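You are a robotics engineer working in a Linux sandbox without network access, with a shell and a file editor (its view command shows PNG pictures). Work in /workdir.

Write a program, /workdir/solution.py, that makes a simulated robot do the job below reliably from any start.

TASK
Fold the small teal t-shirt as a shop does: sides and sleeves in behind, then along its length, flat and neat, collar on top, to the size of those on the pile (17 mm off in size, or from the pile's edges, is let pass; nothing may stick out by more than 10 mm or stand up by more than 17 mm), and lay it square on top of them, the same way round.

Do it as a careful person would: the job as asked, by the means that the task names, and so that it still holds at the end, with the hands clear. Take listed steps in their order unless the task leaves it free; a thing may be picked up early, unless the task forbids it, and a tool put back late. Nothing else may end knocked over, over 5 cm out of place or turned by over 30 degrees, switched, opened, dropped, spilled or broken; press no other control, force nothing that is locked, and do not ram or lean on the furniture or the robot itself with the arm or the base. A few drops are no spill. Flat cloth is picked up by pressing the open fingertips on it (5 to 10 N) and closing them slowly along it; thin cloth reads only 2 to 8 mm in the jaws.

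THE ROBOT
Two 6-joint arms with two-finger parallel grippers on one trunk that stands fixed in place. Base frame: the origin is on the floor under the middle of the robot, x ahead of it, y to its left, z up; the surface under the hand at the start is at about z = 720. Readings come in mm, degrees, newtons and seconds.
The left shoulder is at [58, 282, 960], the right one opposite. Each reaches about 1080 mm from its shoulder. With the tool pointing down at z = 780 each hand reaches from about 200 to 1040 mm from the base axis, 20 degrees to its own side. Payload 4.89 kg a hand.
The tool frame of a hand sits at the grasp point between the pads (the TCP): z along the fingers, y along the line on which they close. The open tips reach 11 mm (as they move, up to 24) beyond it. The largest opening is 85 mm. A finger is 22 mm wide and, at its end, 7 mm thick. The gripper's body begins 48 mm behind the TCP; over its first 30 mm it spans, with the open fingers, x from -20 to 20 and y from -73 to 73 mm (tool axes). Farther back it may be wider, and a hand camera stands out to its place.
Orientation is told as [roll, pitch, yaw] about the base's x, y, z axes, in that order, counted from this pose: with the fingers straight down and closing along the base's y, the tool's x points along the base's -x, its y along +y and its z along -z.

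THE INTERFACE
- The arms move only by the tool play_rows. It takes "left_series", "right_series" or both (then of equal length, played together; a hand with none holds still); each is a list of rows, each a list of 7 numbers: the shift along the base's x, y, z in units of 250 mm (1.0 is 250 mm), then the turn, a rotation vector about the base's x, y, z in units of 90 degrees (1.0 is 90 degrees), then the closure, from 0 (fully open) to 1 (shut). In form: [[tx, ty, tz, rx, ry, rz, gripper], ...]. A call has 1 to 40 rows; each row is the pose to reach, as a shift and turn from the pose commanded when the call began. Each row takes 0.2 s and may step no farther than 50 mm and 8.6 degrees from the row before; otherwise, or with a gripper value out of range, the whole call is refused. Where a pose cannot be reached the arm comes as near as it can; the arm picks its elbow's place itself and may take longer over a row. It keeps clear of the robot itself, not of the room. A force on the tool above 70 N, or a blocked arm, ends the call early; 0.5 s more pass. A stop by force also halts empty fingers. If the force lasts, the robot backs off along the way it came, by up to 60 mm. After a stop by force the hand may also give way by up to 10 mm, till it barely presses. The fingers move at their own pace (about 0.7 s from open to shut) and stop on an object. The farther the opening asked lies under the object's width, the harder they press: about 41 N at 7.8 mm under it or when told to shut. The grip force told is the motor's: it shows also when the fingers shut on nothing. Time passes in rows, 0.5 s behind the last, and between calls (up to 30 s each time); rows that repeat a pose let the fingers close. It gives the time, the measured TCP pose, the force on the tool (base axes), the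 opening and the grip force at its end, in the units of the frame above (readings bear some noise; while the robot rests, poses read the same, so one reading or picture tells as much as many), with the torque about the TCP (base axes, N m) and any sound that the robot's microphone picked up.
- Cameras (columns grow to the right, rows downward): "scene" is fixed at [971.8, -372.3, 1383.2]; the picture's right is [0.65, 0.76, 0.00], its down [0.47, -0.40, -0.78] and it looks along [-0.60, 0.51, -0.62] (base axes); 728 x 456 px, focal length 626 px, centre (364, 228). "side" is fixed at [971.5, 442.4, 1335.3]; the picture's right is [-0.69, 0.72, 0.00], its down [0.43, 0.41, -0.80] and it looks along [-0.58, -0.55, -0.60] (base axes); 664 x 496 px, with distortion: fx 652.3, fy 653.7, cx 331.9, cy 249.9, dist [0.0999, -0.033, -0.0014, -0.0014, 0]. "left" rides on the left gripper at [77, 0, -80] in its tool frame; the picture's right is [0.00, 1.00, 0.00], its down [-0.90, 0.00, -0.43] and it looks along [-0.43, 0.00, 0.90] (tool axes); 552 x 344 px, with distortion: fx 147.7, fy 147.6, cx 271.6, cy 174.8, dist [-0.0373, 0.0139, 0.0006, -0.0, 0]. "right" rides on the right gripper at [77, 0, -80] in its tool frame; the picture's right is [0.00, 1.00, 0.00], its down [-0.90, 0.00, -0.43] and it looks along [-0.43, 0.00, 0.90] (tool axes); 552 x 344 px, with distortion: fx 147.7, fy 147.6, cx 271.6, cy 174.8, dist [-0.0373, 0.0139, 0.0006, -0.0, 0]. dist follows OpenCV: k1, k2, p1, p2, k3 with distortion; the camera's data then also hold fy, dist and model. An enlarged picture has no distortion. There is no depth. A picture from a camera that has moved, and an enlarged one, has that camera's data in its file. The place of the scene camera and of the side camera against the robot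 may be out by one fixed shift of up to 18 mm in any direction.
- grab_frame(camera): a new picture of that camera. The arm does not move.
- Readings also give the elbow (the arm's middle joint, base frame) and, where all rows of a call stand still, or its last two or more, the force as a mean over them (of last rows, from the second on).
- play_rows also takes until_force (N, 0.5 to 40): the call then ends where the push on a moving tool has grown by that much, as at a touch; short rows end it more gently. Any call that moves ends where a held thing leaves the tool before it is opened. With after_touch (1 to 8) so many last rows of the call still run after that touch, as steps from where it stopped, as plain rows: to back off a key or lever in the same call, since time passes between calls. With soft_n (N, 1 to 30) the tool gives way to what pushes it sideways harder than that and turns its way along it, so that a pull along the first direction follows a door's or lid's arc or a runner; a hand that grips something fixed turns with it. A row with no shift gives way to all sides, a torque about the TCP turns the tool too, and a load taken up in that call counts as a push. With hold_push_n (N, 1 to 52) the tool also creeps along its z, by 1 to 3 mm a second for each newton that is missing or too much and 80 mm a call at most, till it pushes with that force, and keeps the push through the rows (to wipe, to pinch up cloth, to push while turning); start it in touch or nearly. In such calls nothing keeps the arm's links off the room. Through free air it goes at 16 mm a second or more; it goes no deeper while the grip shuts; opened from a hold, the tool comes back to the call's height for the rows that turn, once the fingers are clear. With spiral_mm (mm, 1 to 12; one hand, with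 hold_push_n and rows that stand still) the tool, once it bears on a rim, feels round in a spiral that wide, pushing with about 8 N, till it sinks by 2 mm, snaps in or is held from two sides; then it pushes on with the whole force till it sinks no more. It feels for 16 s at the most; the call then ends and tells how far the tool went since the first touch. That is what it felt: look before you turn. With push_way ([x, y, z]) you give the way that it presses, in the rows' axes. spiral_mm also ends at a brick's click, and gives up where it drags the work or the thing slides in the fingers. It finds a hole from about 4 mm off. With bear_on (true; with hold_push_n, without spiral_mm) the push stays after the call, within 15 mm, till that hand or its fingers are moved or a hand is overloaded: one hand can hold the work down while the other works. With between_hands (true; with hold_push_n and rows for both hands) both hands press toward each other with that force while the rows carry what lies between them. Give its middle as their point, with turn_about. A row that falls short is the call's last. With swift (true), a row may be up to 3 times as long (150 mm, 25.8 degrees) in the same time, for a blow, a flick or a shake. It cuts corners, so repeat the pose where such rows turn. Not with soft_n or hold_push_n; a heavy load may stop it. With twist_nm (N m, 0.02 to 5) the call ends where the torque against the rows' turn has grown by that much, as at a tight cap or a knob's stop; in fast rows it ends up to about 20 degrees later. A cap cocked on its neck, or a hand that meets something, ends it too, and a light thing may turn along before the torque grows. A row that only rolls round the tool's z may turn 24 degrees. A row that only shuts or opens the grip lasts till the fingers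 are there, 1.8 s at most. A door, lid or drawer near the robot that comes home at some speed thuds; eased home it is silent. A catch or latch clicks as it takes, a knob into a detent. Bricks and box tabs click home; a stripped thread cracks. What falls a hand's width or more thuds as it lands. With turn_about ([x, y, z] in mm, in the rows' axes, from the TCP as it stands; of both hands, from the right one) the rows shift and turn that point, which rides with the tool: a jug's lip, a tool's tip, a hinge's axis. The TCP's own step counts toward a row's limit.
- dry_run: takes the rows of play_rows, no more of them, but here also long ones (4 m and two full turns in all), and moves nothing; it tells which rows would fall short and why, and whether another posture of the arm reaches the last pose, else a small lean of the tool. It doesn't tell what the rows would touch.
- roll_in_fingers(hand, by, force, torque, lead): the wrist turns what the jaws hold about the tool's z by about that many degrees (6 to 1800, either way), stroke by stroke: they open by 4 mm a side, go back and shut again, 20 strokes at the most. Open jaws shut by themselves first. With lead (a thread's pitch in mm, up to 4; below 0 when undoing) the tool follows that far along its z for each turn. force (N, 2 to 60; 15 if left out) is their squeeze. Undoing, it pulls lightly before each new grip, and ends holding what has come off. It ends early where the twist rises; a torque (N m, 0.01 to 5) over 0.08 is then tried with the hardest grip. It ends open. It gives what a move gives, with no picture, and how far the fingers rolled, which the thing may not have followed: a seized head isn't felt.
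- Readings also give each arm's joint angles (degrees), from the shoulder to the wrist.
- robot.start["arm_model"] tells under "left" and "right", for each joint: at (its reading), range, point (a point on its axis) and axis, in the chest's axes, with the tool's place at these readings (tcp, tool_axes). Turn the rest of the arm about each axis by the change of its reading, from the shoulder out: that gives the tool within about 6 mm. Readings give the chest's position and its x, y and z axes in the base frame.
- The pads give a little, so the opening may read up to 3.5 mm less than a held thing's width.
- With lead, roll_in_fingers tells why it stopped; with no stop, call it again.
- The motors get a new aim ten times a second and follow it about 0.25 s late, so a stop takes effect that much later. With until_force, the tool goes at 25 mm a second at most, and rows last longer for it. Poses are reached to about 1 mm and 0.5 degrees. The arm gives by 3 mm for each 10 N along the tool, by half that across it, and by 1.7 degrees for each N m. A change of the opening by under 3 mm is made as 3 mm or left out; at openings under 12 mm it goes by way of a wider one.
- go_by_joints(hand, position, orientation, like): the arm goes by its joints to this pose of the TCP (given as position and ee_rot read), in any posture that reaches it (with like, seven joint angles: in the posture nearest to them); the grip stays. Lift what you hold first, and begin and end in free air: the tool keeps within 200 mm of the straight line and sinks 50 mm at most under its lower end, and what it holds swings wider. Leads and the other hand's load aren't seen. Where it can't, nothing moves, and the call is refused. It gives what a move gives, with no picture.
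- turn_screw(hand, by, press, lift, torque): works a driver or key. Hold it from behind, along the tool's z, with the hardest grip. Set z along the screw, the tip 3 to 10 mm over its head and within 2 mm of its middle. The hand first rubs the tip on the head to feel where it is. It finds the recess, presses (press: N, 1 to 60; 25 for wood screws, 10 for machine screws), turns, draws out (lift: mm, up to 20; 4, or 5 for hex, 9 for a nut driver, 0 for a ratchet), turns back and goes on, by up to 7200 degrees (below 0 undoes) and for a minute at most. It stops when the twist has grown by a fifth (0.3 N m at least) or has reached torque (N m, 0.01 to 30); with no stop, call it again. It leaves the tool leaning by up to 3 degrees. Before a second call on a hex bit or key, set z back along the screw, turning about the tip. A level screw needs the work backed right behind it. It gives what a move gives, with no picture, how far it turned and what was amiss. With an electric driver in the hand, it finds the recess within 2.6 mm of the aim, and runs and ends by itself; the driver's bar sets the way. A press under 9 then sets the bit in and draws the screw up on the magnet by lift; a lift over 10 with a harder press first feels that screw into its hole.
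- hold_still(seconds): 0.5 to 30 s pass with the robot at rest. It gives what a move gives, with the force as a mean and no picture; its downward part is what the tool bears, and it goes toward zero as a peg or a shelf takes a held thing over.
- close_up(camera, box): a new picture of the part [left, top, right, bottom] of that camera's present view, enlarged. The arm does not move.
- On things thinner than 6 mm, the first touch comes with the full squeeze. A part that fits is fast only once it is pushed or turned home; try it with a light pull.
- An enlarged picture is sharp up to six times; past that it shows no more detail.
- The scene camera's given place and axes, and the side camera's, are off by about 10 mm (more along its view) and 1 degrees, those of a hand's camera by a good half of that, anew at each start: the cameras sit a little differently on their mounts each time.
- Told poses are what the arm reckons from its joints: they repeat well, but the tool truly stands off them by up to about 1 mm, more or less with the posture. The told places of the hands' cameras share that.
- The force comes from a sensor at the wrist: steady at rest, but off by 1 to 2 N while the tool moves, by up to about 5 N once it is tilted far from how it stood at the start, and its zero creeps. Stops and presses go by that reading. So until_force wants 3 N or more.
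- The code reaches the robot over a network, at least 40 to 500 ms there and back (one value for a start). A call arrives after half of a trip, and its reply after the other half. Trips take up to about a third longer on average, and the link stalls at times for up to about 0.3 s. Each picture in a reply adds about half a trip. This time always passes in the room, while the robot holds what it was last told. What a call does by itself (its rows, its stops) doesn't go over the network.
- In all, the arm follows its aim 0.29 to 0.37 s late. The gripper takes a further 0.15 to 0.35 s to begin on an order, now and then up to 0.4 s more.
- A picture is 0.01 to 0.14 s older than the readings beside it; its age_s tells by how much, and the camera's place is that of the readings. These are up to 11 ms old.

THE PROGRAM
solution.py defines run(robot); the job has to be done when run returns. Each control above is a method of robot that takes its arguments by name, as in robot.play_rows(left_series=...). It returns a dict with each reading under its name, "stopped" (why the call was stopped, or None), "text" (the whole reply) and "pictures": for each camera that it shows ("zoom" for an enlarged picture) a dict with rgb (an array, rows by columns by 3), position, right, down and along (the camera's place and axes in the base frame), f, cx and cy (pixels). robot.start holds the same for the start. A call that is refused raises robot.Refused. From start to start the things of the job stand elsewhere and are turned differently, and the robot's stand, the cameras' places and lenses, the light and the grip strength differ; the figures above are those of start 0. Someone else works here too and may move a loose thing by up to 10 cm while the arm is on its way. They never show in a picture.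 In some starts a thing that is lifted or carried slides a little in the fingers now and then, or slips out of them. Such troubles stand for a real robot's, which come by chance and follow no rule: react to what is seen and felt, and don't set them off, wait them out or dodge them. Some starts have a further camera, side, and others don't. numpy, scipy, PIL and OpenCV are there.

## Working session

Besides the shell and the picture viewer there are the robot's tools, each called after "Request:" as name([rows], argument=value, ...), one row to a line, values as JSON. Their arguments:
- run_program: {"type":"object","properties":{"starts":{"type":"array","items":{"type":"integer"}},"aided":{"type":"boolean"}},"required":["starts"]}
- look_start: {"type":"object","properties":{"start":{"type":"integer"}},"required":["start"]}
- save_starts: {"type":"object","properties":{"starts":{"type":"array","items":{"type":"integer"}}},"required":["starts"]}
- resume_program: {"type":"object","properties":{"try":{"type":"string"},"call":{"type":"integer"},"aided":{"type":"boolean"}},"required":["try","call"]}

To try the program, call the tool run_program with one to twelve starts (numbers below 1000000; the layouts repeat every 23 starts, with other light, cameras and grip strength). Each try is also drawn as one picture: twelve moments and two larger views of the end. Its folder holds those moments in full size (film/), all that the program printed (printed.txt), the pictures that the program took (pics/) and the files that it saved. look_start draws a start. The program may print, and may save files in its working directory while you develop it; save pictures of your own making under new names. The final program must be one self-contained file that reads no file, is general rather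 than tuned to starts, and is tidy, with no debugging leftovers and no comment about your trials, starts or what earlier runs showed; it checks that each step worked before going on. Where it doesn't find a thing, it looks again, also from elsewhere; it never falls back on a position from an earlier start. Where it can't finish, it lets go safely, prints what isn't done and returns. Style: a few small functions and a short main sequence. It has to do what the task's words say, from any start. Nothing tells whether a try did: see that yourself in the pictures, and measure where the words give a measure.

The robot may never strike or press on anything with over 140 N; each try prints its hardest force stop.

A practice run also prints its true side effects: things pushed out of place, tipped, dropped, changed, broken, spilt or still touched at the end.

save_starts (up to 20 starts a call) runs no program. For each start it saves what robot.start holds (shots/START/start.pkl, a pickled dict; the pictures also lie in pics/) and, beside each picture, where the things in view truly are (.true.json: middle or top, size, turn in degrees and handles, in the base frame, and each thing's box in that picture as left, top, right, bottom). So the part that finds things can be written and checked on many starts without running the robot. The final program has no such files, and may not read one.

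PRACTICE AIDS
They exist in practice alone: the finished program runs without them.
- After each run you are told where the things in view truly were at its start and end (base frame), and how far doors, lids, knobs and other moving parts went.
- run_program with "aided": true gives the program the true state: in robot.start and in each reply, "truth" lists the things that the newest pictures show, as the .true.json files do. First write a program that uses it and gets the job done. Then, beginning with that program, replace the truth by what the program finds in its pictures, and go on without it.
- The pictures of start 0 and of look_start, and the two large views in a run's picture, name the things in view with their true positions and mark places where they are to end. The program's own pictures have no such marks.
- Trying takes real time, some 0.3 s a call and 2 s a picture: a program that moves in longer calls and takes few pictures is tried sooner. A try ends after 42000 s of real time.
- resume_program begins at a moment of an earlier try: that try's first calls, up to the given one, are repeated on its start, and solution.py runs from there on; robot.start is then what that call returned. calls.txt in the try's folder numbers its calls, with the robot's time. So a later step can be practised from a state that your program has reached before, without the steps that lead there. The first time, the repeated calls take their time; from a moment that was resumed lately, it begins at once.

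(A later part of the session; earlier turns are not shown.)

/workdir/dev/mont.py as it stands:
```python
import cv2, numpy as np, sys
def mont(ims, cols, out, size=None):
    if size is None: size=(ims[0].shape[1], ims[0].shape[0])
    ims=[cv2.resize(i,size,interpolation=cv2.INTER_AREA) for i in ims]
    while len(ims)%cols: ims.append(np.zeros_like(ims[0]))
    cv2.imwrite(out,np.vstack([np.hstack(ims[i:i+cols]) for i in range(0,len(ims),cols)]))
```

```bash
cd /workdir/dev; cat p_act.py; cat tail.py; cat mk.sh; cat variants.py
```

```text
# ---------------------------------------------------------------- looking

def parked(hand):
    return pose((250, 320 * SIDE[hand]), 300, gap=OPEN)


def with_others_parked(arms, ways):
    """The ways, with one more for each hand that is neither in them nor holding cloth."""
    legs = len(next(iter(ways.values())))
    idle = {hand: [arms.raised(hand, 90)] + [parked(hand)] * (legs - 1) for hand in HANDS if arms.at[hand][6] > 0}
    return {**idle, **ways}


def view_from(arms, hand, spot):
    arms.move(with_others_parked(arms, {hand: [arms.raised(hand, 90), spot, spot]}))
    return arms.picture(hand)


def look(arms, centre, hand=None, z=6, height=385):
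    """The shirt's points, seen from above a place; from further ones too, till all of it is in view."""
    for shift in [(0, 0), (-120, 0), (120, 0), (0, -150), (0, 150)]:
        spot = pose(np.add(centre, shift), height, gap=OPEN)
        eye = hand or max(HANDS, key=lambda h: arms.spare_reach(h, spot)[0])
        points = shirt_points(arms, view_from(arms, eye, spot), z)
        if points is not None:
            return points
    raise Failed('the teal shirt is nowhere to be seen')


def first_look(arms):
    """Sets the table frame roughly, with the heap straight ahead; returns the heap's place."""
    pictures = [dict(arms.robot.start['pictures'][hand], hand=hand) for hand in HANDS]
    for yaw, lean in [(0, -20), (0, 20), (60, 0), (-60, 0), (0, 0)]:
        patches = [shirt_points(arms, p, 25, centre=(600, 0), half=(500, 800)) for p in pictures]
        if any(patch is not None for patch in patches):
            heap = np.vstack([patch for patch in patches if patch is not None]).mean(0)
            edge = find_edge(arms, pictures, heap)
            if edge:
                arms.shift_frame(*edge)
                return np.array([np.linalg.norm(heap - edge[0]), 0])
        arms.move({hand: [pose(arms.at[hand], 385, yaw, (lean, 0), OPEN)] * 2 for hand in HANDS})
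        pictures += [arms.picture(hand) for hand in HANDS]
    raise Failed("the shirt and the table's edge were not found")


def survey(arms):
    """Calibrates the cameras and sets the table frame; returns the heap's place, the pile's box and its height."""
    heap = first_look(arms)
    pictures = []
    for x, y, z, yaw, lean in [(-60, 215, 385, 0, 0), (0, 190, 330, -75, 0), (0, 230, 260, 0, 14), (0, 250, 340, 65, 0)]:
        arms.move({hand: [pose(heap + (x, y * SIDE[hand]), z, yaw * SIDE[hand], (lean, 0), OPEN)] * 2 for hand in HANDS})
        pictures += [arms.picture(hand) for hand in HANDS]
    calibrate(arms, pictures)
    edge = find_edge(arms, pictures, heap)
    if edge:
        arms.shift_frame(*edge)
    found = find_pile(arms, pictures)
    for x, y, yaw in [(220, -280, 0), (260, -280, 50), (260, -240, -50)]:
        if not found:
            pictures.append(view_from(arms, 'right', pose((x, y), 400, yaw, gap=OPEN)))
            found = find_pile(arms, pictures)
    if not found:
        raise Failed('the pile was not found')
    pile, height = found
    half = (abs(pile.axis[0]) * pile.width + abs(pile.axis[1]) * pile.length) / 2
    leftmost = left_bound(arms, pictures[:8:2], 200) - SPAN / 2 - 25
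    between_arms = (arms.base['left'][1] + arms.base['right'][1]) / 2
    lane = min(max(between_arms, pile.centre[1] + half + SPAN / 2 + 45), leftmost)
    arms.wall[1] = table_end(arms, pictures[1:8:2], pile.centre[1] - half - 25) - WALL_GAP - lane
    arms.shift_frame((0, lane), 0)
    return heap - (0, lane), pile._replace(centre=pile.centre - (0, lane)), height


# ---------------------------------------------------------------- handling cloth

def over_edge(arms, hand, grip, bite):
    """The pose with the open fingertips pressed down, one on the table and one inside the cloth's edge."""
    lean = grip.lean - grip.outward * bite.tilt
    z = np.interp(bite.gap, [30, 47], [1.6, 0.5]) - 0.4 * min(bite.tilt, 5)
    target = pose(grip.edge - grip.outward * (bite.depth - bite.gap / 2), z, jaw_yaw(grip.outward, grip.yaw), lean, bite.gap)
    target = arms.leaned(hand, target, perp(grip.outward), 16)[0]
    stretch = target[4:6] - lean
    return target + pose(unit(stretch) * min(6, np.linalg.norm(stretch) / 2), 0)    # it stands on a corner of the fingers


def seen_closely(arms, hand, grip):
    """The grip, set on the cloth's edge or corner as the hovering hand sees it."""
    points = shirt_points(arms, arms.picture(hand), centre=grip.edge, half=(70, 70), res=1.0)
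    if points is not None:
        ahead, aside = (points - grip.edge) @ grip.outward, np.abs((points - grip.edge) @ perp(grip.outward))
        best = np.argmax(ahead - 0.6 * aside - 99 * (aside > 15))
        if abs(ahead[best]) < 30 and aside[best] <= 15:
            return grip._replace(edge=points[best])
    return grip


def pinch(arms, grips, bite, refine=True, slack=0):
    """Presses the open fingertips across the cloth's edge, shuts them and lifts a little; retries a miss."""
    for deeper in (0, 5, 10):
        hover = {hand: over_edge(arms, hand, grip, bite) + pose((0, 0), 110) for hand, grip in grips.items()}
        arms.move(with_others_parked(arms, {hand: [arms.raised(hand, 90), spot, spot] for hand, spot in hover.items()}))
        down = {hand: over_edge(arms, hand, seen_closely(arms, hand, grip) if refine else grip,
                                bite._replace(depth=bite.depth + deeper, gap=bite.gap + deeper)) for hand, grip in grips.items()}
        arms.move({hand: [spot + pose((0, 0), 18), spot, spot] for hand, spot in down.items()}, step=[48, 11, 48])
        ease = {hand: (LEFT * -SIDE[hand] * slack, np.clip((arms.push(hand) - bite.force) * 0.33, -2.5, 3)) for hand in grips}
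        arms.move({hand: [arms.shifted(hand, xy, up), arms.shifted(hand, xy, up, 0), arms.shifted(hand, xy, 17, 0)]
                   for hand, (xy, up) in ease.items()})
        grips = {hand: grip for hand, grip in grips.items() if not arms.holds(hand)}
        if not grips:
            return
    raise Failed('the cloth could not be pinched')


def let_go(arms, onward, gap=28, up=70):
    """Opens the hands and draws them off the cloth, each along its own way."""
    arms.move({hand: [arms.shifted(hand, gap=gap), arms.shifted(hand, way * 26, 6, gap), arms.shifted(hand, way * 34, up, gap)]
               for hand, way in onward.items()})


def carry(arms, ways, step=48):
    """Moves hands that hold cloth, and checks that they got there and still hold it."""
    if not arms.move(ways, step) or not all(arms.holds(hand) for hand in ways):
        raise Failed('the cloth slipped or the arm was stopped')


def hang_and_lay(arms, span, end, yaws):
    """Lifts the shirt clear, pulls it taut and drags it in over the table's edge; returns how far short it ended."""
    def abreast(*stations):
        return {hand: [pose((x, SIDE[hand] * span / 2), z, yaws[hand], (lean, 0)) for x, z, lean in stations]
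                for hand in HANDS}

    carry(arms, {hand: [arms.raised(hand, 110), *way] for hand, way in abreast((0, 450, 0)).items()})
    arms.move({hand: [arms.shifted(hand, LEFT * SIDE[hand] * 75)] for hand in HANDS}, step=5, until_force=3)
    span = arms.at['left'][1] - arms.at['right'][1] - 8
    last = end
    while not all(arms.reaches(hand, way[0], 36) for hand, way in abreast((last, 8, -15)).items()):
        last -= 10
    for out, low in [(-80, 110), (-70, 190), (-50, 260), (-10, 320), (50, 340)]:
        dip = [(out - 10, 380, 0), (out, low, 0), (out + 10 + low, 40, -15)]
        if arms.can_move(abreast(*dip)):
            break
    carry(arms, abreast(*dip, (last, 8, -15)))
    return end - last


def drag_on(arms, distance):
    """Finishes a lay that one arm cannot reach to: the other drags by the middle of the leading edge."""
    hand = max(HANDS, key=lambda h: arms.spare_reach(h, pose(arms.at[h], 0))[0])
    let_go(arms, {hand: AHEAD}, 44)
    points = look(arms, (arms.at[hand][0] - 60, SIDE[hand] * 120), hand)
    pinch(arms, {hand: Grip(extreme(points[np.abs(points[:, 1]) < 8], AHEAD), AHEAD, -90 * SIDE[hand])}, HEM)
    let_go(arms, {OTHER[hand]: AHEAD}, 44)
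    carry(arms, {hand: [pose(arms.at[hand][:2] + AHEAD * distance, 8, arms.at[hand][3], (-15, 0))]})
    let_go(arms, {hand: AHEAD}, 44)


def lay_out(arms, span, end, yaws):
    short = hang_and_lay(arms, span, end, yaws)
    if short > 45:
        drag_on(arms, short)
    else:
        let_go(arms, {hand: AHEAD for hand in HANDS}, TUNE['lay_gap'], 150)


def turn_over(arms, targets, height):
    """Carries the held edges over in an arc."""
    reach = max(np.linalg.norm(target[:2] - arms.at[hand][:2]) for hand, target in targets.items())
    share = np.linspace(0, 1, int(reach / 35) + 3)[1:, None]
    along, up = share / 2 + (1 - np.cos(np.pi * share)) / 4, pose((0, 0), height - 16) * np.abs(np.sin(np.pi * share)) ** 0.6
    carry(arms, {hand: list(arms.at[hand] + (target - arms.at[hand]) * along + up) for hand, target in targets.items()})


# ---------------------------------------------------------------- spreading

def take_heap(arms, points):
    """Pinches the two tips of the shirt that lie farthest apart, and returns the distance between the hands."""
    hull = cv2.convexHull(points.astype(np.float32))[:, 0]
    tips = sorted(max(combinations(hull, 2), key=lambda pair: np.linalg.norm(pair[0] - pair[1])), key=lambda tip: -tip[1])
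    across = -perp(unit(tips[0] - tips[1]))
    grips = {}
    for hand, tip, inset in zip(HANDS, tips, (20, 28)):
        middle = tip + inset * unit(points[np.linalg.norm(points - tip, axis=1) < 55].mean(0) - tip)
        grips[hand] = Grip(middle, across, heading(across) - 90 * SIDE[hand], perp(across) * -8 * SIDE[hand])
    pinch(arms, grips, HEAP, refine=False)
    return np.linalg.norm(arms.at['left'][:2] - arms.at['right'][:2])


def open_up(arms, points):
    """Shakes the heap out by its tips, then by its sleeves, so that it lies open with the hem near."""
    facing = {hand: -90 * SIDE[hand] for hand in HANDS}
    hang_and_lay(arms, take_heap(arms, points), 400, facing)
    held = arms.at['left'][:2]
    let_go(arms, {'left': AHEAD}, 44)
    points = look(arms, (held[0] - 170, held[1] + 30), 'left')
    distance = np.linalg.norm(points - held, axis=1)
    sleeve = extreme(points[(distance > 130) & (distance < 205)], unit((-0.3, 1)))
    pinch(arms, {'left': Grip(sleeve + AHEAD * 12, LEFT, 0)}, LOOSE_SLEEVE)
    lay_out(arms, 330, 400, facing)


def hem_corners(points, outward):
    """The corners of the edge that faces this way, by the side they lie on."""
    return {hand: extreme(points, outward + LEFT * SIDE[hand] * 0.8) for hand in HANDS}


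def turn_by_hem(arms, points):
    """Takes each near hem corner with the opposite hand and lays the shirt out again, collar near."""
    corners = hem_corners(points, -AHEAD)
    outward = perp(unit(corners['left'] - corners['right']))
    first = max(HANDS, key=lambda h: arms.spare_reach(h, pose(corners[h] + AHEAD * 250, 0))[0]
                + arms.spare_reach(OTHER[h], pose(corners[h], 0))[0])
    second, side = OTHER[first], SIDE[first]
    inward = perp(outward) * -side
    pinch(arms, {first: Grip(corners[second] + inward * 16, outward, -90 * side)}, HEM._replace(**TUNE['hem']))
    start = arms.at[first]
    carry(arms, {first: [pose(corners[first] + toward(heading(-inward) + side * angle) * radius, z, start[3] + side * angle)
                         for angle, radius, z in [(12, 265, 70), (45, 230, 130), (85, 230, 120)]]})
    near = shirt_points(arms, view_from(arms, second, pose(corners[first], 150, -90 * side, gap=32)),
                        centre=corners[first], half=(90, 90), res=1.0)
    corner = corners[first] if near is None else extreme(near, outward + inward * 0.6)
    pinch(arms, {second: Grip(corner - inward * 16, outward, -90 * side)}, HEM._replace(**TUNE['hem']))
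    middle = (arms.at[first][:2] + arms.at[second][:2]) / 2
    carry(arms, {hand: [pose(middle + toward(side * angle) * 115 * (1 if hand == first else -1), z, side * yaw)
                        for angle, z, yaw in [(0, 200, 0 if hand == first else -40), (45, 380, 45), (90, 450, 90)]]
                 for hand in HANDS})
    end = 440
    while end > 395 and not all(arms.reaches(hand, pose((end + 10, 85 * SIDE[hand]), 0), 24) for hand in HANDS):
        end -= 5
    lay_out(arms, 240, end, dict.fromkeys(HANDS, 90 * side))


# ---------------------------------------------------------------- folding

def body_box(points):
    """The flat shirt's box, its axis from the middle of the hem end to the middle of the collar."""
    box = fit_box(points, -AHEAD, (0.1, 0.5))
    stations = np.array([-0.3 * box.length, box.length / 2 - 20])
    middle = profile(points, box.centre, box.axis, stations).mean(1)
    slope = np.diff(middle)[0] / np.diff(stations)[0]
    return box._replace(centre=box.centre + perp(box.axis) * (middle[0] - slope * stations[0]),
                        axis=unit(box.axis + slope * perp(box.axis)))


def side_bound(points, body, hand, station):
    """How far out the cloth reaches on this hand's side, at a distance from the hem."""
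    bounds = profile(points, body.centre, body.axis, station - body.length / 2 + np.arange(-15, 16, 5))
    return abs(np.median(bounds[:, int(hand == 'right')]))


def clearance(box, point):
    offset = point - box.centre
    return np.hypot(max(0, abs(offset @ box.axis) - box.length / 2), max(0, abs(offset @ perp(box.axis)) - box.width / 2))


def fold_side(arms, points, body, hand, creases, pile):
    """Turns one side over, first near the hem, then by its sleeve, to creases so far from the shirt's middle."""
    def place(station, out):
        return body.centre + body.axis * (station - body.length / 2) + outward * out

    outward = -perp(body.axis) * SIDE[hand]
    station = TUNE['station']
    edge = side_bound(points, body, hand, station)
    pinch(arms, {hand: Grip(place(station, edge), outward, 0)}, SIDE_EDGE._replace(**TUNE['edge']))
    target = place(station + TUNE['edge_slack'], 2 * creases[0] - edge + SIDE_EDGE.depth + TUNE['edge_roll'])
    turn_over(arms, {hand: pose(target, 16, arms.at[hand][3], outward * TUNE['edge_lean'])}, TUNE['edge_arc'])
    let_go(arms, {hand: -outward})

    points = look(arms, body.centre, hand)
    tip = extreme(points[(points - body.centre) @ body.axis > 0.05 * body.length], outward)
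    span, inset = (tip - body.centre) @ outward, max(0, 52 - clearance(pile, tip))
    pinch(arms, {hand: Grip(tip - outward * inset, outward, 0)}, SLEEVE._replace(**TUNE['sleeve']), refine=not inset)
    target = pose(place(TUNE['sleeve_station'], 2 * creases[1] - span + SLEEVE.depth + inset + 10), 24, arms.at[hand][3])
    turn_over(arms, {hand: target}, TUNE['arc'])
    near = shirt_points(arms, arms.wide_picture(hand), centre=place(345, creases[1]), half=(70, 70), res=1.0)
    excess = 0 if near is None else side_bound(near, body, hand, 345) + TUNE['flatten'] - creases[1]
    carry(arms, {hand: [target + pose(-outward * np.clip(2 * excess, 0, 70), 0, 0, outward * TUNE['sleeve_lean'])]})
    let_go(arms, {hand: -outward})


def fold_sides(arms, points, pile):
    """Folds both sides in, the second to the pile's width from the first."""
    body = body_box(points)
    widths = pile.width - np.array(TUNE['narrower'])
    fold_side(arms, points, body, 'left', widths / 2, pile)
    points = look(arms, body.centre)
    done = [side_bound(points, body, 'left', station) for station in (TUNE['station'], 345)]
    fold_side(arms, points, body, 'right', widths - done, pile)


def fold_length(arms, points):
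    """Turns the hem over onto the collar end, by its corners."""
    strip = fit_box(points, -AHEAD)
    sideways = {hand: -perp(strip.axis) * SIDE[hand] for hand in HANDS}
    corners = {hand: extreme(points, way - strip.axis) for hand, way in sideways.items()}
    pinch(arms, {hand: Grip(corners[hand], unit(way - strip.axis), -45 * SIDE[hand]) for hand, way in sideways.items()},
          CORNER._replace(**TUNE['corner']), slack=TUNE['slack'])
    apart = np.linalg.norm(arms.at['left'][:2] - arms.at['right'][:2])
    collar = strip.centre + strip.axis * (strip.length / 2 - TUNE['short'])
    onward = {hand: unit(way + strip.axis) for hand, way in sideways.items()}
    turn_over(arms, {hand: pose(collar + way * apart / 2, TUNE['length_z'], arms.at[hand][3] - 70 * SIDE[hand], onward[hand] * -TUNE['length_lean'])
                     for hand, way in sideways.items()}, TUNE['length_arc'])
    let_go(arms, onward)
    return strip.centre + strip.axis * strip.length / 4, -strip.axis


# ---------------------------------------------------------------- stacking

def find_pile_again(arms, pile, height):
    for shift in [(0, 50), (-90, 90), (90, 90)]:
        found = pile_points(arms, view_from(arms, 'right', pose(pile.centre + shift, 380, gap=OPEN)), height - 14)
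        if found:
            return pile_box(*found)
    raise Failed('the pile was not found again')


def stack(arms, packet, pile, height):
    """Lifts the folded shirt by its crease and lays it on the pile from the far edge, so that the collar comes on top."""
    def abreast(box, *stations):
        return {hand: [pose(box.centre + box.axis * (along + held[0]) + perp(box.axis) * held[1], z, heading(box.axis) - 90 * SIDE[hand],
                            box.axis * lean - perp(box.axis) * 5 * np.sign(held[1]) * (len(holds) - 1)) for along, z, lean in stations]
                for hand, held in holds.items()}

    def in_reach(along):
        return all(arms.reaches(hand, way[0], 54) for hand, way in abreast(pile, (along, height + 185, 20)).items())

    holds = {hand: np.array([0, TUNE['hold'] * SIDE[hand]]) for hand in HANDS}
    if not in_reach(100) or TUNE['one_hand']:
        holds = {'right': np.zeros(2)}
    pinch(arms, {hand: Grip(way[0][:2], packet.axis, way[0][3], way[0][4:6])
                 for hand, way in abreast(packet, (packet.length / 2, 0, 0)).items()}, CREASE._replace(**TUNE['crease']))
    middle = np.mean([arms.at[hand][:2] for hand in holds], 0)
    holds = {hand: np.array([(arms.at[hand][:2] - middle) @ packet.axis, (arms.at[hand][:2] - packet.centre) @ perp(packet.axis)])
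             for hand in holds}
    far = next((along for along in range(140, 100, -5) if in_reach(along)), 100)
    last = TUNE['fin'] - packet.length / 2
    carry(arms, abreast(packet, (80, 130, 0), (30, 250, 0), (30, height + 260, 0)), 35)
    carry(arms, abreast(pile, (far, height + 260, 20), (far, height + TUNE['comb'], 20)), [35, 20])
    carry(arms, abreast(pile, *[(last + TUNE['drag'] + 0.75 * up, height + up, lean) for up, lean in [(170, 25), (90, 35), (24, 45)]],
                        (last, height + 20, 45)), 22)
    let_go(arms, dict.fromkeys(holds, -pile.axis), 26)


def run(robot):
    arms = Arms(robot)
    heap, pile, height = survey(arms)
    open_up(arms, look(arms, heap, z=8, height=330))
    turn_by_hem(arms, look(arms, (220, 0)))
    fold_sides(arms, look(arms, (240, 0)), pile)
    place, axis = fold_length(arms, look(arms, (240, 0), z=10))
    pile = find_pile_again(arms, pile, height)
    packet = fit_box(look(arms, place, 'right', z=14, height=300), axis)
    stack(arms, packet, pile, height)
    look(arms, pile.centre + (0, 30), 'right', z=height + 12, height=360)


# ================================================================ dev only
import time, json, traceback, inspect
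TUNE = dict(hem={}, edge={}, sleeve={}, corner={}, crease={}, lay_gap=32, station=80, edge_slack=8, edge_roll=-6, edge_lean=25, edge_arc=50,
            sleeve_station=322, arc=100, flatten=1, sleeve_lean=45, narrower=(11, 7), slack=11, short=18, length_z=26, length_lean=35, length_arc=140,
            hold=66, one_hand=0, fin=15, comb=185, drag=20)
VARIANTS = {}
#VARIANTS#
_T0 = time.time()
_ARMS = []


def note(*a):
    with open('log.txt', 'a') as f:
        print(*a, file=f)


class Spy:
    def __init__(s, robot):
        s.r, s.start, s.Refused, s.n, s.last = robot, robot.start, robot.Refused, 0, None
        s.truth(robot.start)

    def truth(s, r):
        for t in r.get('truth', []) or []:
            if 'teal' in t['name'] and _ARMS:
                L = lambda p: np.round(_ARMS[0].local(p)).astype(int).tolist()
                line = f"      T {[L(p) for p in t.get('own_corners', [])]} neck {L(t['neck']) if 'neck' in t else None} open {t.get('lies_open')} top {t.get('top_z')}"
                if line != s.last:
                    note(line)
                s.last = line

    def __getattr__(s, name):
        def call(**k):
            r = getattr(s.r, name)(**k)
            s.n += 1
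            who = '>'.join(f.function for f in inspect.stack()[1:7][::-1] if f.function not in ('g', '<lambda>', 'carried', 'laid', 'turned', 'move', 'run', '_run', 'carry', 'picture', '<module>', '<listcomp>', '<dictcomp>'))
            if name == 'play_rows':
                a = _ARMS[0]
                keep = a.reading, dict(a.at)
                a.reading = r
                out = []
                for h in HANDS:
                    if h + '_series' in k:
                        a.resync(h)
                        out.append(f"{h[0]}{np.round(a.at[h][:6]).astype(int).tolist()} F{r[h + '_force']} w{r[h + '_grip_width']}".replace(', ', ' '))
                a.reading, a.at = keep
                note(f"{s.n} [{time.time() - _T0:.0f}s t={r['t']:.1f}] {who}", *out, (r['stopped'] or '')[:60],
                     [l[:150] for l in r['text'].split('\n') if 'short' in l] or '')
            elif name == 'dry_run':
                note(s.n, 'dry', r['text'][:130])
            else:
                note(s.n, name, k.get('camera'), who)
            s.truth(r)
            return r
        return call


_init, _run = Arms.__init__, run


def _spy_init(s, robot):
    _ARMS[:] = [s]
    _init(s, robot)


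Arms.__init__ = _spy_init
_shift = Arms.shift_frame


def _spy_shift(s, *a):
    _shift(s, *a)
    note('FRAME', json.dumps([s.origin.round(1).tolist(), round(float(s.turn.as_rotvec(degrees=True)[2]), 2),
                              {h: m.round(2).tolist() for h, m in s.mount.items()}]))


Arms.shift_frame = _spy_shift


def _tell(name):
    f = globals()[name]

    def g(*a, **k):
        r = f(*a, **k)
        with np.printoptions(precision=2, suppress=True):
            note('   =', name, str(r).replace('array', '').replace('np.float64', '')[:260])
        return r
    globals()[name] = g


for _n in ('survey', 'body_box', 'find_pile_again', 'fold_length', 'hem_corners', 'seen_closely', 'hang_and_lay', 'side_bound', 'table_end'):
    _tell(_n)


def _shot():
    r = _ARMS[0].robot
    r.grab_frame(camera='side' if 'side' in r.start['pictures'] else 'scene')


def _zoom(point, size=260):
    a = _ARMS[0]
    for cam in ('scene', 'side'):
        c = a.robot.start['pictures'].get(cam)
        if c and 'position' in c:
            d = a.turn.apply(point) + a.origin - c['position']
            u, v, w = [d @ np.array(c[k]) for k in ('right', 'down', 'along')]
            x, y, r = c['cx'] + c['f'] * u / w, c['cy'] + c['f'] * v / w, c['f'] * size / w
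            H, W = c['rgb'].shape[:2]
            box = [int(max(0, x - r)), int(max(0, y - r * .8)), int(min(W, x + r)), int(min(H, y + r * .8))]
            if box[2] - box[0] > 40 and box[3] - box[1] > 40:
                try:
                    a.robot.close_up(camera=cam, box=box)
                except Exception as e:
                    note('zoom', e)


_carry = carry


def carry(arms, ways, *a):
    _carry(arms, ways, *a)
    who = [f.function for f in inspect.stack()[1:3]]
    if 'stack' in who or 'fold_length' in who:
        p = np.mean([arms.at[h][:3] for h in ways], 0)
        _zoom(np.r_[p[:2] + (60 * (p[2] < 120), 0), max(p[2] - 110, 40)], 200)


_stack = stack


def stack(arms, packet, pile, height):
    note('   = packet', packet, pile, height)
    _stack(arms, packet, pile, height)
    arms.move({h: [parked(h)] for h in HANDS})
    _zoom(np.r_[pile.centre, height], 170)


def run(robot):
    key = tuple(round(x) for h in HANDS for x in robot.start[h + '_position'])
    TUNE.update(VARIANTS.get(key, {}))
    note('KEY', key, TUNE)
    try:
        globals().get('experiment', _run)(Spy(robot))
    except Exception:
        note(traceback.format_exc())


def resumed(robot, frame):
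    """Arms for a resumed try."""
    robot.start = dict(robot.start, pictures={h: dict(f=147.7, cx=271.6, cy=174.8) for h in HANDS + ('side',)})
    arms = Arms(robot)
    arms.mount = {h: np.array(m) for h, m in frame[2].items()}
    arms.shift_frame(frame[0][:2], frame[1])
    for h in HANDS:
        w = robot.start[h + '_grip_width']
        arms.at[h][6] = 0 if w < 15 else min(w, OPEN)
    return arms
#!/bin/bash
cd /workdir/dev; python3 - $1 <<'P'
import pickle,os,sys
V={}
if os.path.exists('variants.py'): exec(open('variants.py').read())
K={}
for n,v in V.items():
    s=pickle.load(open(f'/workdir/shots/{n}/start.pkl','rb')); k=tuple(round(x) for h in('left','right') for x in s[h+'_position']); assert k not in K,n; K[k]=v
open('../solution.py','w').write(open('p_base.py').read()+open('p_act.py').read()+open('tail.py').read().replace('#VARIANTS#','VARIANTS = %r'%K)+(open(sys.argv[1]).read() if sys.argv[1:] else ''))
P
python3 -m py_compile ../solution.py && echo built
V={8:dict(crease=dict(depth=36,gap=48)),12:dict(crease=dict(depth=22,gap=34)),14:dict(one_hand=1),16:dict(station=115),20:dict(station=50),
   21:dict(one_hand=1,crease=dict(depth=36,gap=48)),22:dict(crease=dict(force=5))}
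```

```bash
cd /workdir/dev; cat lk.py fin.py lg.sh sh.py; ls /workdir /workdir/tries 2>/dev/null | head -80
```

```text
import sys,re,glob,json,os
from p_base import *
from vis import load
from mont import mont
import pickle
def arms_of(d):
    L=open(d+'/log.txt').read(); o,ang,m=json.loads(re.findall(r'FRAME (.*)',L)[-1])
    a=Arms.__new__(Arms); a.origin=np.array(o); a.turn=Rotation.from_euler('z',ang,degrees=True); a.mount={h:np.array(v) for h,v in m.items()}
    return a,L
def pics(d,pat='look>view_from'):
    a,L=arms_of(d); Z=sorted(glob.glob(d+'/pics/*_zoom.png')); C=re.findall(r'^(\d+) close_up (\w+) (.*)$',L,re.M)
    Z=Z[len(Z)-len(C):]
    return a,[(int(n),who,f,h) for (n,h,who),f in zip(C,Z) if re.search(pat,who)]
def tile(a,f,h,centre=(220,0),half=(300,300),res=2,z=6,label='',step=100):
    rgb,grid=top_view(a,dict(load(f),hand=h),z,centre,half,res); g=rgb[is_teal(rgb)]
    im=np.clip(rgb*(150/np.percentile(g[:,1],70) if len(g)>50 else 1),0,255).astype(np.uint8)
    if step:
        im[np.abs((grid[:,0,0]+res/2)%step)<res,::6]=255; im[::6,np.abs((grid[0,:,1]+res/2)%step)<res]=255
    im=im[::-1,::-1,::-1].copy(); cv2.putText(im,label,(2,im.shape[0]-4),0,.4,(0,255,255)); return im
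if __name__=='__main__':
    run=sys.argv[1]; idx=[int(i) for i in sys.argv[2].split(',')]; res=float(sys.argv[3]); cols=int(sys.argv[4]); S=sys.argv[5:] or sorted([d.split('start')[1] for d in glob.glob(f'../runs/{run}_start*')],key=int)
    ims=[]
    for s in S:
        a,P=pics(f'../runs/{run}_start{s}')
        for i in idx:
            ims.append(tile(a,P[i][2],P[i][3],res=res,label=f's{s} #{P[i][0]}') if -len(P)<=i<len(P) else np.zeros((10,10,3),np.uint8))
    mont(ims,cols,'v.png',(int(600/res),)*2)
import sys
from lk import *
run=sys.argv[1]; S=sys.argv[2:] or sorted([d.split('start')[1] for d in glob.glob(f'../runs/{run}_start*')],key=int)
ims=[]
for s in S:
    d=f'../runs/{run}_start{s}'; a,P=pics(d); L=open(d+'/log.txt').read()
    m=re.findall(r'= packet Box\(centre=array\((.*?)\), axis=array\((.*?)\), length=(.*?), width=(.*?)\) Box\(centre=array\((.*?)\), axis=array\((.*?)\), length=(.*?), width=(.*?)\) (.*)',L)
    if not m or 'Traceback' in L: continue
    c,ax,ln,w,pc,pax,pl,pw,h=[np.array(eval(x)) for x in m[-1]]
    for p,cc,aa,z in((P[-2],c,ax,14),(P[-1],pc,pax,h+10)):
        b=Arms.__new__(Arms); b.origin=a.origin+a.turn.apply([*cc,0]); b.turn=a.turn*Rotation.from_euler('z',heading(aa),degrees=True); b.mount=a.mount
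        im=tile(b,p[2],p[3],(0,0),(150,125),1.0,z,f's{s}',0); cv2.rectangle(im,(125-94,150-114),(125+94,150+114),(255,255,255),1); ims.append(im)
mont(ims,6,'v.png',(250,300))
#!/bin/bash
f=/workdir/runs/$1/log.txt; [ -f $f ] || f=$(ls /workdir/runs/$1*/log.txt|head -1)
sed 's/\[\[//;s/\]\]//;s/, / /g;s/np.float64//g' $f | grep -v -e close_up -e seen_closely -e KEY -e FRAME -e grab_frame -e 'view_from' -e ' dry ' | cut -c1-170
import sys
from lk import *
d=glob.glob(f'../runs/{sys.argv[1]}*')[0]; a,P=pics(d); res=float(sys.argv[2]) if sys.argv[2:] else 1.5
c=eval(sys.argv[3]) if sys.argv[3:] else (240,0); h=eval(sys.argv[4]) if sys.argv[4:] else (270,260)
mont([tile(a,p[2],p[3],c,h,res,label=f'#{p[0]}') for p in P],min(len(P),int(1500*res/2/h[1])),'v.png')
/workdir:
__pycache__
dev
pics
runs
shots
solution.py
start0
```

```bash
cd /workdir/dev; python3 lk.py 016 3,4,5,6 2 4 2 7 8 12 13 14 && cp v.png v2.png; python3 lk.py 016 3,4,5,6 2 4 16 17 19 20 21 22; ./lg.sh 016_start16 | head -150
```

```text
1 [7s t=1.9] survey l[149 215 385 0 0 0] F[0.2 0.1 0.1] w85.3 r[149 -215 385 0 0 0] F[0.0 -0.7 0.5] w85.3  
      T 233 -15 1] [206 46 1] [189 85 5] [273 -88 1 neck [230 108 1] open 0.24 top 793.0
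4 [22s t=5.1] survey l[209 190 330 -75 0 0] F[0.0 -0.1 0.2] w85.3 r[209 -190 330 75 0 0] F[0.3 -0.1 0.3] w85.3  
7 [36s t=8.4] survey l[209 230 260 0 14 0] F[0.1 -0.1 0.5] w85.3 r[209 -230 260 0 14 0] F[1.1 0.7 1.0] w85.3  
10 [49s t=11.4] survey l[209 250 340 65 0 0] F[-0.4 0.2 -0.2] w85.3 r[209 -250 340 -65 0 0] F[0.0 -0.4 -0.4] w85.3  
   = table_end -566.9789530043628
   = survey (([209. -40.]) Box(centre=([ 253.54 -387.51]) axis=([0.93 0.36]) length=(224.7481415445347) width=(188.32474604090845)) (70.01083588508217))
      T 241 -55 1] [214 6 1] [196 44 5] [282 -128 1 neck [237 68 1] open 0.24 top 793.0
15 [106s t=24.0] open_up>take_heap>pinch l[206 69 111 -67 3 -7] F[0.4 -0.2 0.4] w45.2 r[288 -128 110 113 -3 7] F[0.3 -0.5 0.3] w45.2  
16 [161s t=25.7] open_up>take_heap>pinch l[206 69 1 -67 3 -7] F[-0.4 -0.4 0.8] w45.2 r[288 -129 1 113 -3 7] F[1.1 -0.7 1.8] w45.2  
      T 241 -55 1] [214 6 1] [197 44 1] [282 -128 1 neck [239 72 2] open 0.24 top 791.0
17 [626s t=32.4] open_up>take_heap>pinch l[205 69 18 -67 3 -7] F[0.2 0.2 -0.2] w4.3 r[289 -129 17 113 -3 8] F[0.7 -0.2 -0.1] w6.1  
      T 241 -55 1] [214 6 1] [198 45 5] [288 -122 18 neck [221 72 7] open 0.21 top 792.0
18 [801s t=35.5] open_up>hang_and_lay l[0 108 450 -90 0 0] F[-0.2 0.1 -0.6] w4.1 r[-1 -107 449 90 0 0] F[0.8 -0.1 -0.5] w6.1  
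      T 1 -159 195] [20 41 98] [-4 75 285] [1 -102 448 neck [8 103 430] open 0.15 top 1203.0
19 [931s t=38.1] open_up>hang_and_lay l[0 145 450 -90 0 0] F[-0.1 -1.9 0.0] w4.1 r[-1 -145 450 90 0 0] F[0.0 1.2 -0.1] w6.1 stopped in row 10 (right hand): the force on t
      T -19 -176 190] [1 84 91] [-7 121 286] [1 -139 448 neck [1 125 442] open 0.11 top 1202.0
      T -13 -178 190] [5 83 90] [-6 120 286] [1 -139 448 neck [1 125 442] open 0.11 top 1202.0
21 [1200s t=43.4] open_up>hang_and_lay l[400 141 9 -90 -15 0] F[-0.4 -0.7 0.2] w4.1 r[401 -141 8 90 -7 5] F[0.3 1.1 -0.2] w4.9  
      T 140 -205 3] [19 80 11] [231 124 1] [402 -135 8 neck [398 121 2] open 0.74 top 761.0
   = hang_and_lay 0
22 [1304s t=45.5] open_up>let_go l[434 142 78 -90 -15 0] F[-0.5 0.8 -0.9] w44.1  
      T 140 -205 3] [20 80 11] [231 124 1] [401 -135 7 neck [403 105 2] open 0.76 top 761.0
25 [1595s t=51.7] open_up>pinch l[242 193 111 0 0 0] F[-0.2 0.3 0.3] w40.3  
      T 140 -205 3] [20 80 11] [231 124 1] [401 -135 8 neck [403 105 2] open 0.76 top 761.0
      T 140 -205 3] [20 80 11] [231 124 1] [401 -135 7 neck [403 105 2] open 0.76 top 761.0
27 [1680s t=53.5] open_up>pinch l[242 192 2 0 0 0] F[0.6 0.5 1.4] w40.3  
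28 [1784s t=55.4] open_up>pinch l[242 192 18 0 0 0] F[-0.1 -0.1 -0.5] w4.1  
      T 141 -201 3] [23 83 12] [230 143 1] [401 -135 7 neck [403 105 2] open 0.76 top 761.0
29 [1988s t=59.1] lay_out>hang_and_lay l[0 166 450 -90 0 0] F[-0.3 0.3 -0.4] w4.1 r[0 -165 450 90 0 0] F[1.3 -0.2 -0.4] w4.9  
      T -22 -144 175] [-17 163 185] [23 193 414] [1 -159 448 neck [22 -1 299] open 0.17 top 1202.0
30 [2115s t=62.0] open_up>lay_out>hang_and_lay l[0 211 450 -90 0 0] F[0.3 -2.2 -0.5] w4.1 r[0 -210 450 90 0 0] F[0.8 1.9 0.0] w4.9 stopped in row 11 (right hand): the for
      T 3 -139 198] [-10 160 198] [9 230 400] [1 -204 448 neck [22 -2 345] open 0.13 top 1202.0
      T 3 -138 197] [-15 161 198] [9 230 400] [1 -204 448 neck [23 -2 345] open 0.13 top 1202.0
32 [2348s t=67.1] lay_out>hang_and_lay l[399 207 8 -90 -15 0] F[-0.4 -1.0 -0.5] w4.1 r[400 -207 8 90 -12 2] F[-0.7 0.5 -0.8] w4.9  
      T 145 -149 4] [145 165 11] [356 232 1] [401 -201 7 neck [301 -10 2] open 0.65 top 760.0
   = hang_and_lay 0
33 [2436s t=70.0] open_up>lay_out>let_go l[434 207 158 -90 -15 0] F[0.0 0.3 -0.6] w31.9 r[434 -207 158 90 -2 6] F[1.1 -0.4 -0.4] w31.9  
      T 150 -149 4] [144 167 10] [357 237 1] [414 -198 1 neck [301 -6 2] open 0.68 top 745.0
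   = hem_corners {'left': ([144. 164.]) 'right': ([ 150. -144.])}
36 [2461s t=77.6] turn_by_hem>pinch l[250 321 300 0 0 0] F[-0.6 0.0 0.1] w85.3 r[148 148 110 91 5 0] F[1.1 0.0 0.2] w31.9  
38 [2492s t=79.5] turn_by_hem>pinch r[147 148 1 91 5 0] F[0.6 -0.4 3.8] w31.9  
      T 150 -149 4] [144 169 8] [357 237 1] [414 -198 1 neck [301 -6 2] open 0.68 top 745.0
39 [2575s t=81.4] turn_by_hem>pinch r[147 148 16 91 5 0] F[1.2 -0.2 0.0] w2.3  
      T 148 -151 4] [144 167 23] [354 240 1] [413 -195 1 neck [295 -4 2] open 0.68 top 747.0
40 [2700s t=84.7] turn_by_hem r[379 -119 120 6 0 0] F[0.7 0.2 -0.1] w2.0  
      T 151 -154 6] [399 -116 127] [385 200 3] [413 -195 1 neck [295 -5 1] open 0.41 top 852.0
      T 151 -154 6] [399 -116 127] [385 200 2] [413 -195 1 neck [295 -5 1] open 0.41 top 852.0
43 [2862s t=89.6] turn_by_hem>pinch l[153 -134 109 91 5 0] F[-0.1 -0.4 0.5] w31.6  
45 [2920s t=91.5] turn_by_hem>pinch l[152 -135 2 91 5 0] F[-0.7 0.1 4.7] w31.6  
      T 151 -154 2] [399 -116 127] [385 200 2] [413 -195 1 neck [295 -5 1] open 0.41 top 852.0
46 [2990s t=93.4] turn_by_hem>pinch l[151 -135 16 91 5 0] F[0.7 -0.2 -0.2] w2.3  
      T 144 -151 10] [399 -116 127] [387 198 3] [411 -199 1 neck [292 -6 1] open 0.41 top 852.0
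47 [3256s t=99.1] turn_by_hem l[265 -12 450 -90 0 0] F[0.1 0.1 -0.6] w2.0 r[265 -242 450 -90 0 0] F[1.3 0.3 0.3] w2.0  
      T 272 1 447] [265 -263 457] [213 -300 97] [321 27 110 neck [253 -143 27] open 0.14 top 1181.0
48 [3353s t=102.3] lay_out>hang_and_lay l[1 120 450 -90 0 0] F[-0.1 -0.1 -0.5] w2.0 r[1 -121 450 -90 0 0] F[0.4 -0.3 0.0] w2.0  
      T 8 133 448] [1 -141 458] [-14 -183 95] [61 155 111 neck [7 -17 28] open 0.15 top 1181.0
49 [3422s t=104.5] turn_by_hem>lay_out>hang_and_lay l[1 147 450 -90 0 0] F[-0.6 -2.3 -0.5] w2.0 r[1 -148 450 -90 0 0] F[1.0 1.3 0.3] w2.0 stopped in row 8 (right hand): t
      T 8 159 447] [1 -168 458] [-13 -181 91] [35 182 106 neck [0 -11 33] open 0.11 top 1182.0
      T 8 159 447] [1 -168 458] [-13 -182 92] [34 181 106 neck [3 -11 33] open 0.11 top 1182.0
51 [3628s t=110.2] lay_out>hang_and_lay l[440 144 8 -90 -15 0] F[-0.4 -0.9 0.3] w2.0 r[440 -143 9 -90 0 8] F[1.0 1.1 1.8] w2.0  
      T 442 155 2] [440 -164 15] [113 -238 8] [102 226 10 neck [28 -5 2] open 0.96 top 744.0
   = hang_and_lay 0
52 [3689s t=113.8] turn_by_hem>lay_out>let_go l[474 145 158 -90 -9 0] F[0.3 0.7 -0.4] w31.9 r[473 -143 158 -90 8 13] F[2.0 0.3 0.9] w31.9  
      T 450 142 2] [453 -164 6] [112 -239 8] [113 226 9 neck [30 -4 2] open 0.97 top 743.0
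   = body_box Box(centre=([238.07  -4.17]) axis=([-1.    0.01]) length=(440.37039316725395) width=(310.3011580325394))
   = side_bound 153.88445337957577
55 [3713s t=120.2] fold_sides>fold_side>pinch l[343 147 111 0 0 -2] F[-0.1 0.0 0.3] w32.5 r[249 -319 300 0 0 0] F[0.5 -0.4 0.3] w85.3  
57 [3741s t=122.1] fold_sides>fold_side>pinch l[343 148 1 0 0 -2] F[0.2 0.5 1.7] w32.5  
      T 450 143 3] [453 -164 6] [112 -239 8] [113 226 9 neck [30 -4 2] open 0.97 top 743.0
58 [3813s t=124.2] fold_sides>fold_side>pinch l[344 149 17 0 0 -2] F[0.5 0.0 0.2] w2.3  
      T 449 169 3] [458 -154 6] [117 -235 8] [113 230 9 neck [34 0 2] open 0.96 top 749.0
59 [3876s t=125.9] fold_sides>fold_side>turn_over l[334 32 17 0 0 25] F[-0.5 0.8 0.0] w2.3  
      T 445 18 11] [458 -154 6] [117 -235 8] [169 210 8 neck [34 2 2] open 0.84 top 751.0
60 [3916s t=127.8] fold_sides>fold_side>let_go l[334 -1 86 0 0 25] F[-0.5 0.9 -0.6] w28.4  
      T 444 18 10] [458 -154 6] [117 -235 8] [169 210 8 neck [34 2 2] open 0.85 top 751.0
63 [3936s t=133.2] fold_sides>fold_side>pinch l[181 208 110 0 0 -3] F[0.0 0.0 0.4] w31.9 r[249 -319 300 0 0 0] F[0.1 0.2 0.2] w85.3  
65 [3968s t=135.1] fold_sides>fold_side>pinch l[181 209 1 0 0 -3] F[-0.1 0.3 2.9] w31.9  
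      T 444 18 10] [458 -154 6] [117 -235 8] [172 210 9 neck [34 2 2] open 0.85 top 751.0
66 [4045s t=137.1] fold_sides>fold_side>pinch l[181 209 18 0 0 -3] F[-0.1 0.3 -0.4] w2.3  
      T 444 18 10] [458 -154 6] [117 -235 8] [171 210 26 neck [36 5 2] open 0.86 top 747.0
67 [4143s t=139.9] fold_sides>fold_side>turn_over l[135 -6 24 0 0 0] F[-0.1 0.6 0.9] w2.3  
      T 444 17 10] [458 -154 6] [117 -235 8] [126 -6 33 neck [35 3 2] open 0.76 top 761.0
   = side_bound 109.6802243150976
69 [4221s t=142.0] fold_sides>fold_side l[135 -46 25 0 0 45] F[-0.8 1.6 -0.3] w2.0  
      T 444 17 10] [458 -154 6] [117 -235 8] [126 -53 31 neck [34 2 2] open 0.74 top 759.0
70 [4274s t=143.9] fold_sides>fold_side>let_go l[135 -81 94 0 0 45] F[-1.2 1.7 -0.7] w28.1  
      T 444 17 10] [458 -154 6] [117 -235 8] [131 -59 18 neck [34 2 2] open 0.74 top 751.0
   = side_bound 99.8248388695188
   = side_bound 94.43096832339813
   = side_bound 148.20700690950113
73 [4295s t=149.2] fold_sides>fold_side>pinch l[249 321 300 0 0 0] F[-0.2 -0.4 0.3] w85.3 r[341 -150 110 0 0 2] F[0.3 0.1 0.2] w32.5  
75 [4319s t=151.0] fold_sides>fold_side>pinch r[342 -151 1 0 0 2] F[1.1 -0.3 2.2] w32.5  
76 [4385s t=152.9] fold_sides>fold_side>pinch r[342 -150 17 0 0 2] F[0.9 -0.6 0.2] w2.0  
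      T 452 -3 10] [450 -176 2] [119 -241 8] [135 -63 18 neck [39 -1 2] open 0.74 top 750.0
77 [4491s t=155.9] fold_sides>fold_side>turn_over r[335 -24 16 -1 12 -15] F[0.9 -0.4 1.0] w2.0  
      T 452 -3 10] [396 -96 8] [180 -208 8] [136 -63 17 neck [40 -2 2] open 0.59 top 755.0
78 [4563s t=158.2] fold_sides>fold_side>let_go r[335 10 86 -1 17 -10] F[1.2 0.0 0.9] w28.4  
      T 452 -3 10] [396 -97 9] [180 -208 8] [136 -63 17 neck [40 -2 2] open 0.59 top 751.0
81 [4588s t=164.1] fold_sides>fold_side>pinch l[249 321 300 0 0 0] F[0.3 0.2 0.2] w85.3 r[180 -202 110 0 0 3] F[1.3 0.0 0.4] w31.9  
83 [4620s t=165.9] fold_sides>fold_side>pinch r[180 -202 1 0 0 3] F[0.5 -0.6 2.9] w31.9  
      T 452 -3 10] [396 -97 9] [180 -207 7] [136 -63 17 neck [40 -2 2] open 0.59 top 751.0
84 [4690s t=167.8] fold_sides>fold_side>pinch r[179 -203 17 0 0 3] F[0.8 0.1 0.1] w2.3  
      T 452 -3 10] [397 -98 11] [181 -203 25] [137 -64 17 neck [42 -6 2] open 0.6 top 751.0
85 [4780s t=170.4] fold_sides>fold_side>turn_over r[136 -3 24 -1 0 0] F[0.4 -0.7 0.3] w2.3  
      T 452 -3 10] [397 -97 12] [137 -4 33] [137 -64 16 neck [41 -4 2] open 0.52 top 759.0
      T 452 -3 10] [397 -97 12] [138 -4 33] [137 -64 16 neck [41 -4 2] open 0.52 top 758.0
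   = side_bound 107.85098601935894
87 [4870s t=172.6] fold_sides>fold_side r[136 41 24 -1 10 -32] F[-0.3 -1.2 1.1] w2.0  
      T 452 -3 10] [397 -97 13] [137 45 34] [144 -54 23 neck [40 -3 2] open 0.49 top 761.0
88 [4940s t=175.1] fold_sides>fold_side>let_go r[136 75 93 -1 14 -26] F[-0.8 -0.6 -0.3] w28.1  
      T 452 -3 10] [397 -97 13] [136 51 22] [142 -59 19 neck [40 -3 2] open 0.5 top 749.0
91 [4967s t=181.4] fold_length>pinch l[458 55 109 -46 -5 -5] F[0.0 -0.2 -0.1] w38.0 r[448 -72 109 44 7 17] F[1.8 0.2 1.1] w38.0  
94 [5006s t=183.4] fold_length>pinch l[461 62 1 -46 -5 -5] F[-1.5 0.8 4.9] w38.0 r[453 -75 2 44 7 16] F[0.9 -0.5 6.0] w38.0  
      T 452 -3 10] [398 -97 11] [136 51 22] [142 -59 19 neck [40 -3 2] open 0.5 top 749.0
95 [5122s t=185.6] fold_length>pinch l[461 50 16 -46 -5 -5] F[0.2 0.0 0.1] w2.9 r[453 -64 16 44 8 17] F[1.5 0.2 0.6] w2.3  
      T 466 -2 11] [411 -97 15] [144 49 22] [150 -61 19 neck [47 -3 2] open 0.5 top 750.0
96 [5354s t=190.0] fold_length>turn_over l[45 59 27 -116 25 -25] F[0.9 -1.2 0.5] w2.9 r[44 -56 26 114 26 24] F[3.3 1.6 2.7] w2.0  
      T 30 14 6] [56 -100 34] [134 47 14] [145 -63 12 neck [45 -5 2] open 0.26 top 761.0
      T 30 14 6] [56 -100 34] [134 47 14] [145 -63 12 neck [45 -5 2] open 0.25 top 761.0
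      T 30 14 6] [56 -101 34] [134 47 14] [145 -63 12 neck [45 -5 2] open 0.25 top 761.0
99 [5436s t=192.2] fold_length>let_go l[21 83 96 -116 24 -25] F[0.9 -1.4 0.1] w27.5 r[20 -79 96 114 25 24] F[3.0 1.9 1.9] w28.1  
      T 31 16 2] [57 -106 27] [135 47 15] [146 -63 12 neck [45 -5 2] open 0.26 top 758.0
   = fold_length (([136.12  -0.88]) ([ 1.   -0.02]))
   = find_pile_again Box(centre=([ 255.26 -388.87]) axis=([0.94 0.35]) length=(225.60088715211452) width=(187.1993167776668))
   = packet Box(centre=array([133.01529504  -3.34732007]) axis=array([0.99992502 0.01224586]) length=(220.96309426939877) width=(182.0018712300208)) Box(centre=array([ 25
104 [5479s t=203.5] stack>stack>pinch l[234 65 109 -89 -9 -5] F[0.4 0.6 0.2] w40.0 r[236 -68 108 90 -9 5] F[-0.4 -0.4 0.2] w40.0  
107 [5529s t=205.5] stack>stack>pinch l[228 65 2 -89 -9 -5] F[-0.7 -1.1 7.8] w40.3 r[230 -67 2 90 -9 5] F[-0.5 -1.1 8.4] w40.3  
      T 32 17 2] [60 -108 26] [135 46 15] [147 -64 11 neck [46 -5 2] open 0.26 top 757.0
108 [5664s t=207.6] stack>stack>pinch l[226 65 16 -89 -9 -5] F[0.3 -0.1 -0.5] w7.2 r[230 -67 16 90 -9 5] F[-0.3 -0.2 -0.1] w6.7  
      T 47 19 2] [75 -109 27] [148 45 16] [159 -64 11 neck [57 -5 2] open 0.24 top 761.0
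109 [5814s t=210.6] stack>stack l[161 64 330 -89 0 -5] F[0.5 -0.6 -1.1] w7.2 r[164 -68 330 91 0 5] F[0.9 0.4 -0.3] w6.7  
      T 144 52 145] [140 -95 163] [149 46 223] [165 -65 241 neck [174 -4 141] open 0.08 top 1075.0
      T 151 52 145] [144 -96 162] [152 45 223] [168 -65 242 neck [181 -4 142] open 0.08 top 1075.0
      T 160 53 145] [150 -94 162] [156 46 222] [171 -64 242 neck [192 -3 143] open 0.08 top 1075.0
112 [6078s t=214.7] stack>stack l[362 -277 255 -70 20 2] F[0.6 -1.2 0.3] w6.7 r[410 -400 255 110 17 12] F[1.4 1.9 1.6] w6.7  
      T 369 -290 66] [418 -429 86] [369 -298 143] [421 -392 164 neck [404 -334 68] open 0.08 top 999.0
      T 367 -291 66] [416 -428 85] [368 -298 143] [421 -392 164 neck [404 -334 68] open 0.08 top 999.0
      T 369 -290 66] [419 -428 86] [369 -298 143] [422 -391 164 neck [407 -332 68] open 0.08 top 999.0
115 [6691s t=219.0] stack>stack l[141 -360 90 -69 41 -15] F[2.3 -3.9 -0.1] w6.4 r[189 -483 90 111 38 -6] F[1.1 3.7 2.8] w6.7  
      T 307 -318 67] [333 -464 65] [253 -353 70] [273 -443 85 neck [336 -362 64] open 0.25 top 839.0
      T 307 -318 67] [333 -464 64] [253 -353 70] [273 -443 85 neck [336 -362 64] open 0.25 top 839.0
118 [6962s t=221.6] stack>stack>let_go l[109 -372 160 -69 41 -18] F[1.0 -1.3 0.4] w26.4 r[158 -496 160 110 38 -10] F[1.9 1.0 2.1] w25.5  
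      T 307 -318 67] [332 -464 63] [253 -353 70] [275 -442 85 neck [336 -363 64] open 0.28 top 819.0
119 [6989s t=226.4] _run_code>stack l[250 321 300 0 0 0] F[0.0 -0.2 -0.7] w85.3 r[249 -319 300 0 0 0] F[0.5 -0.2 0.6] w85.3  
```

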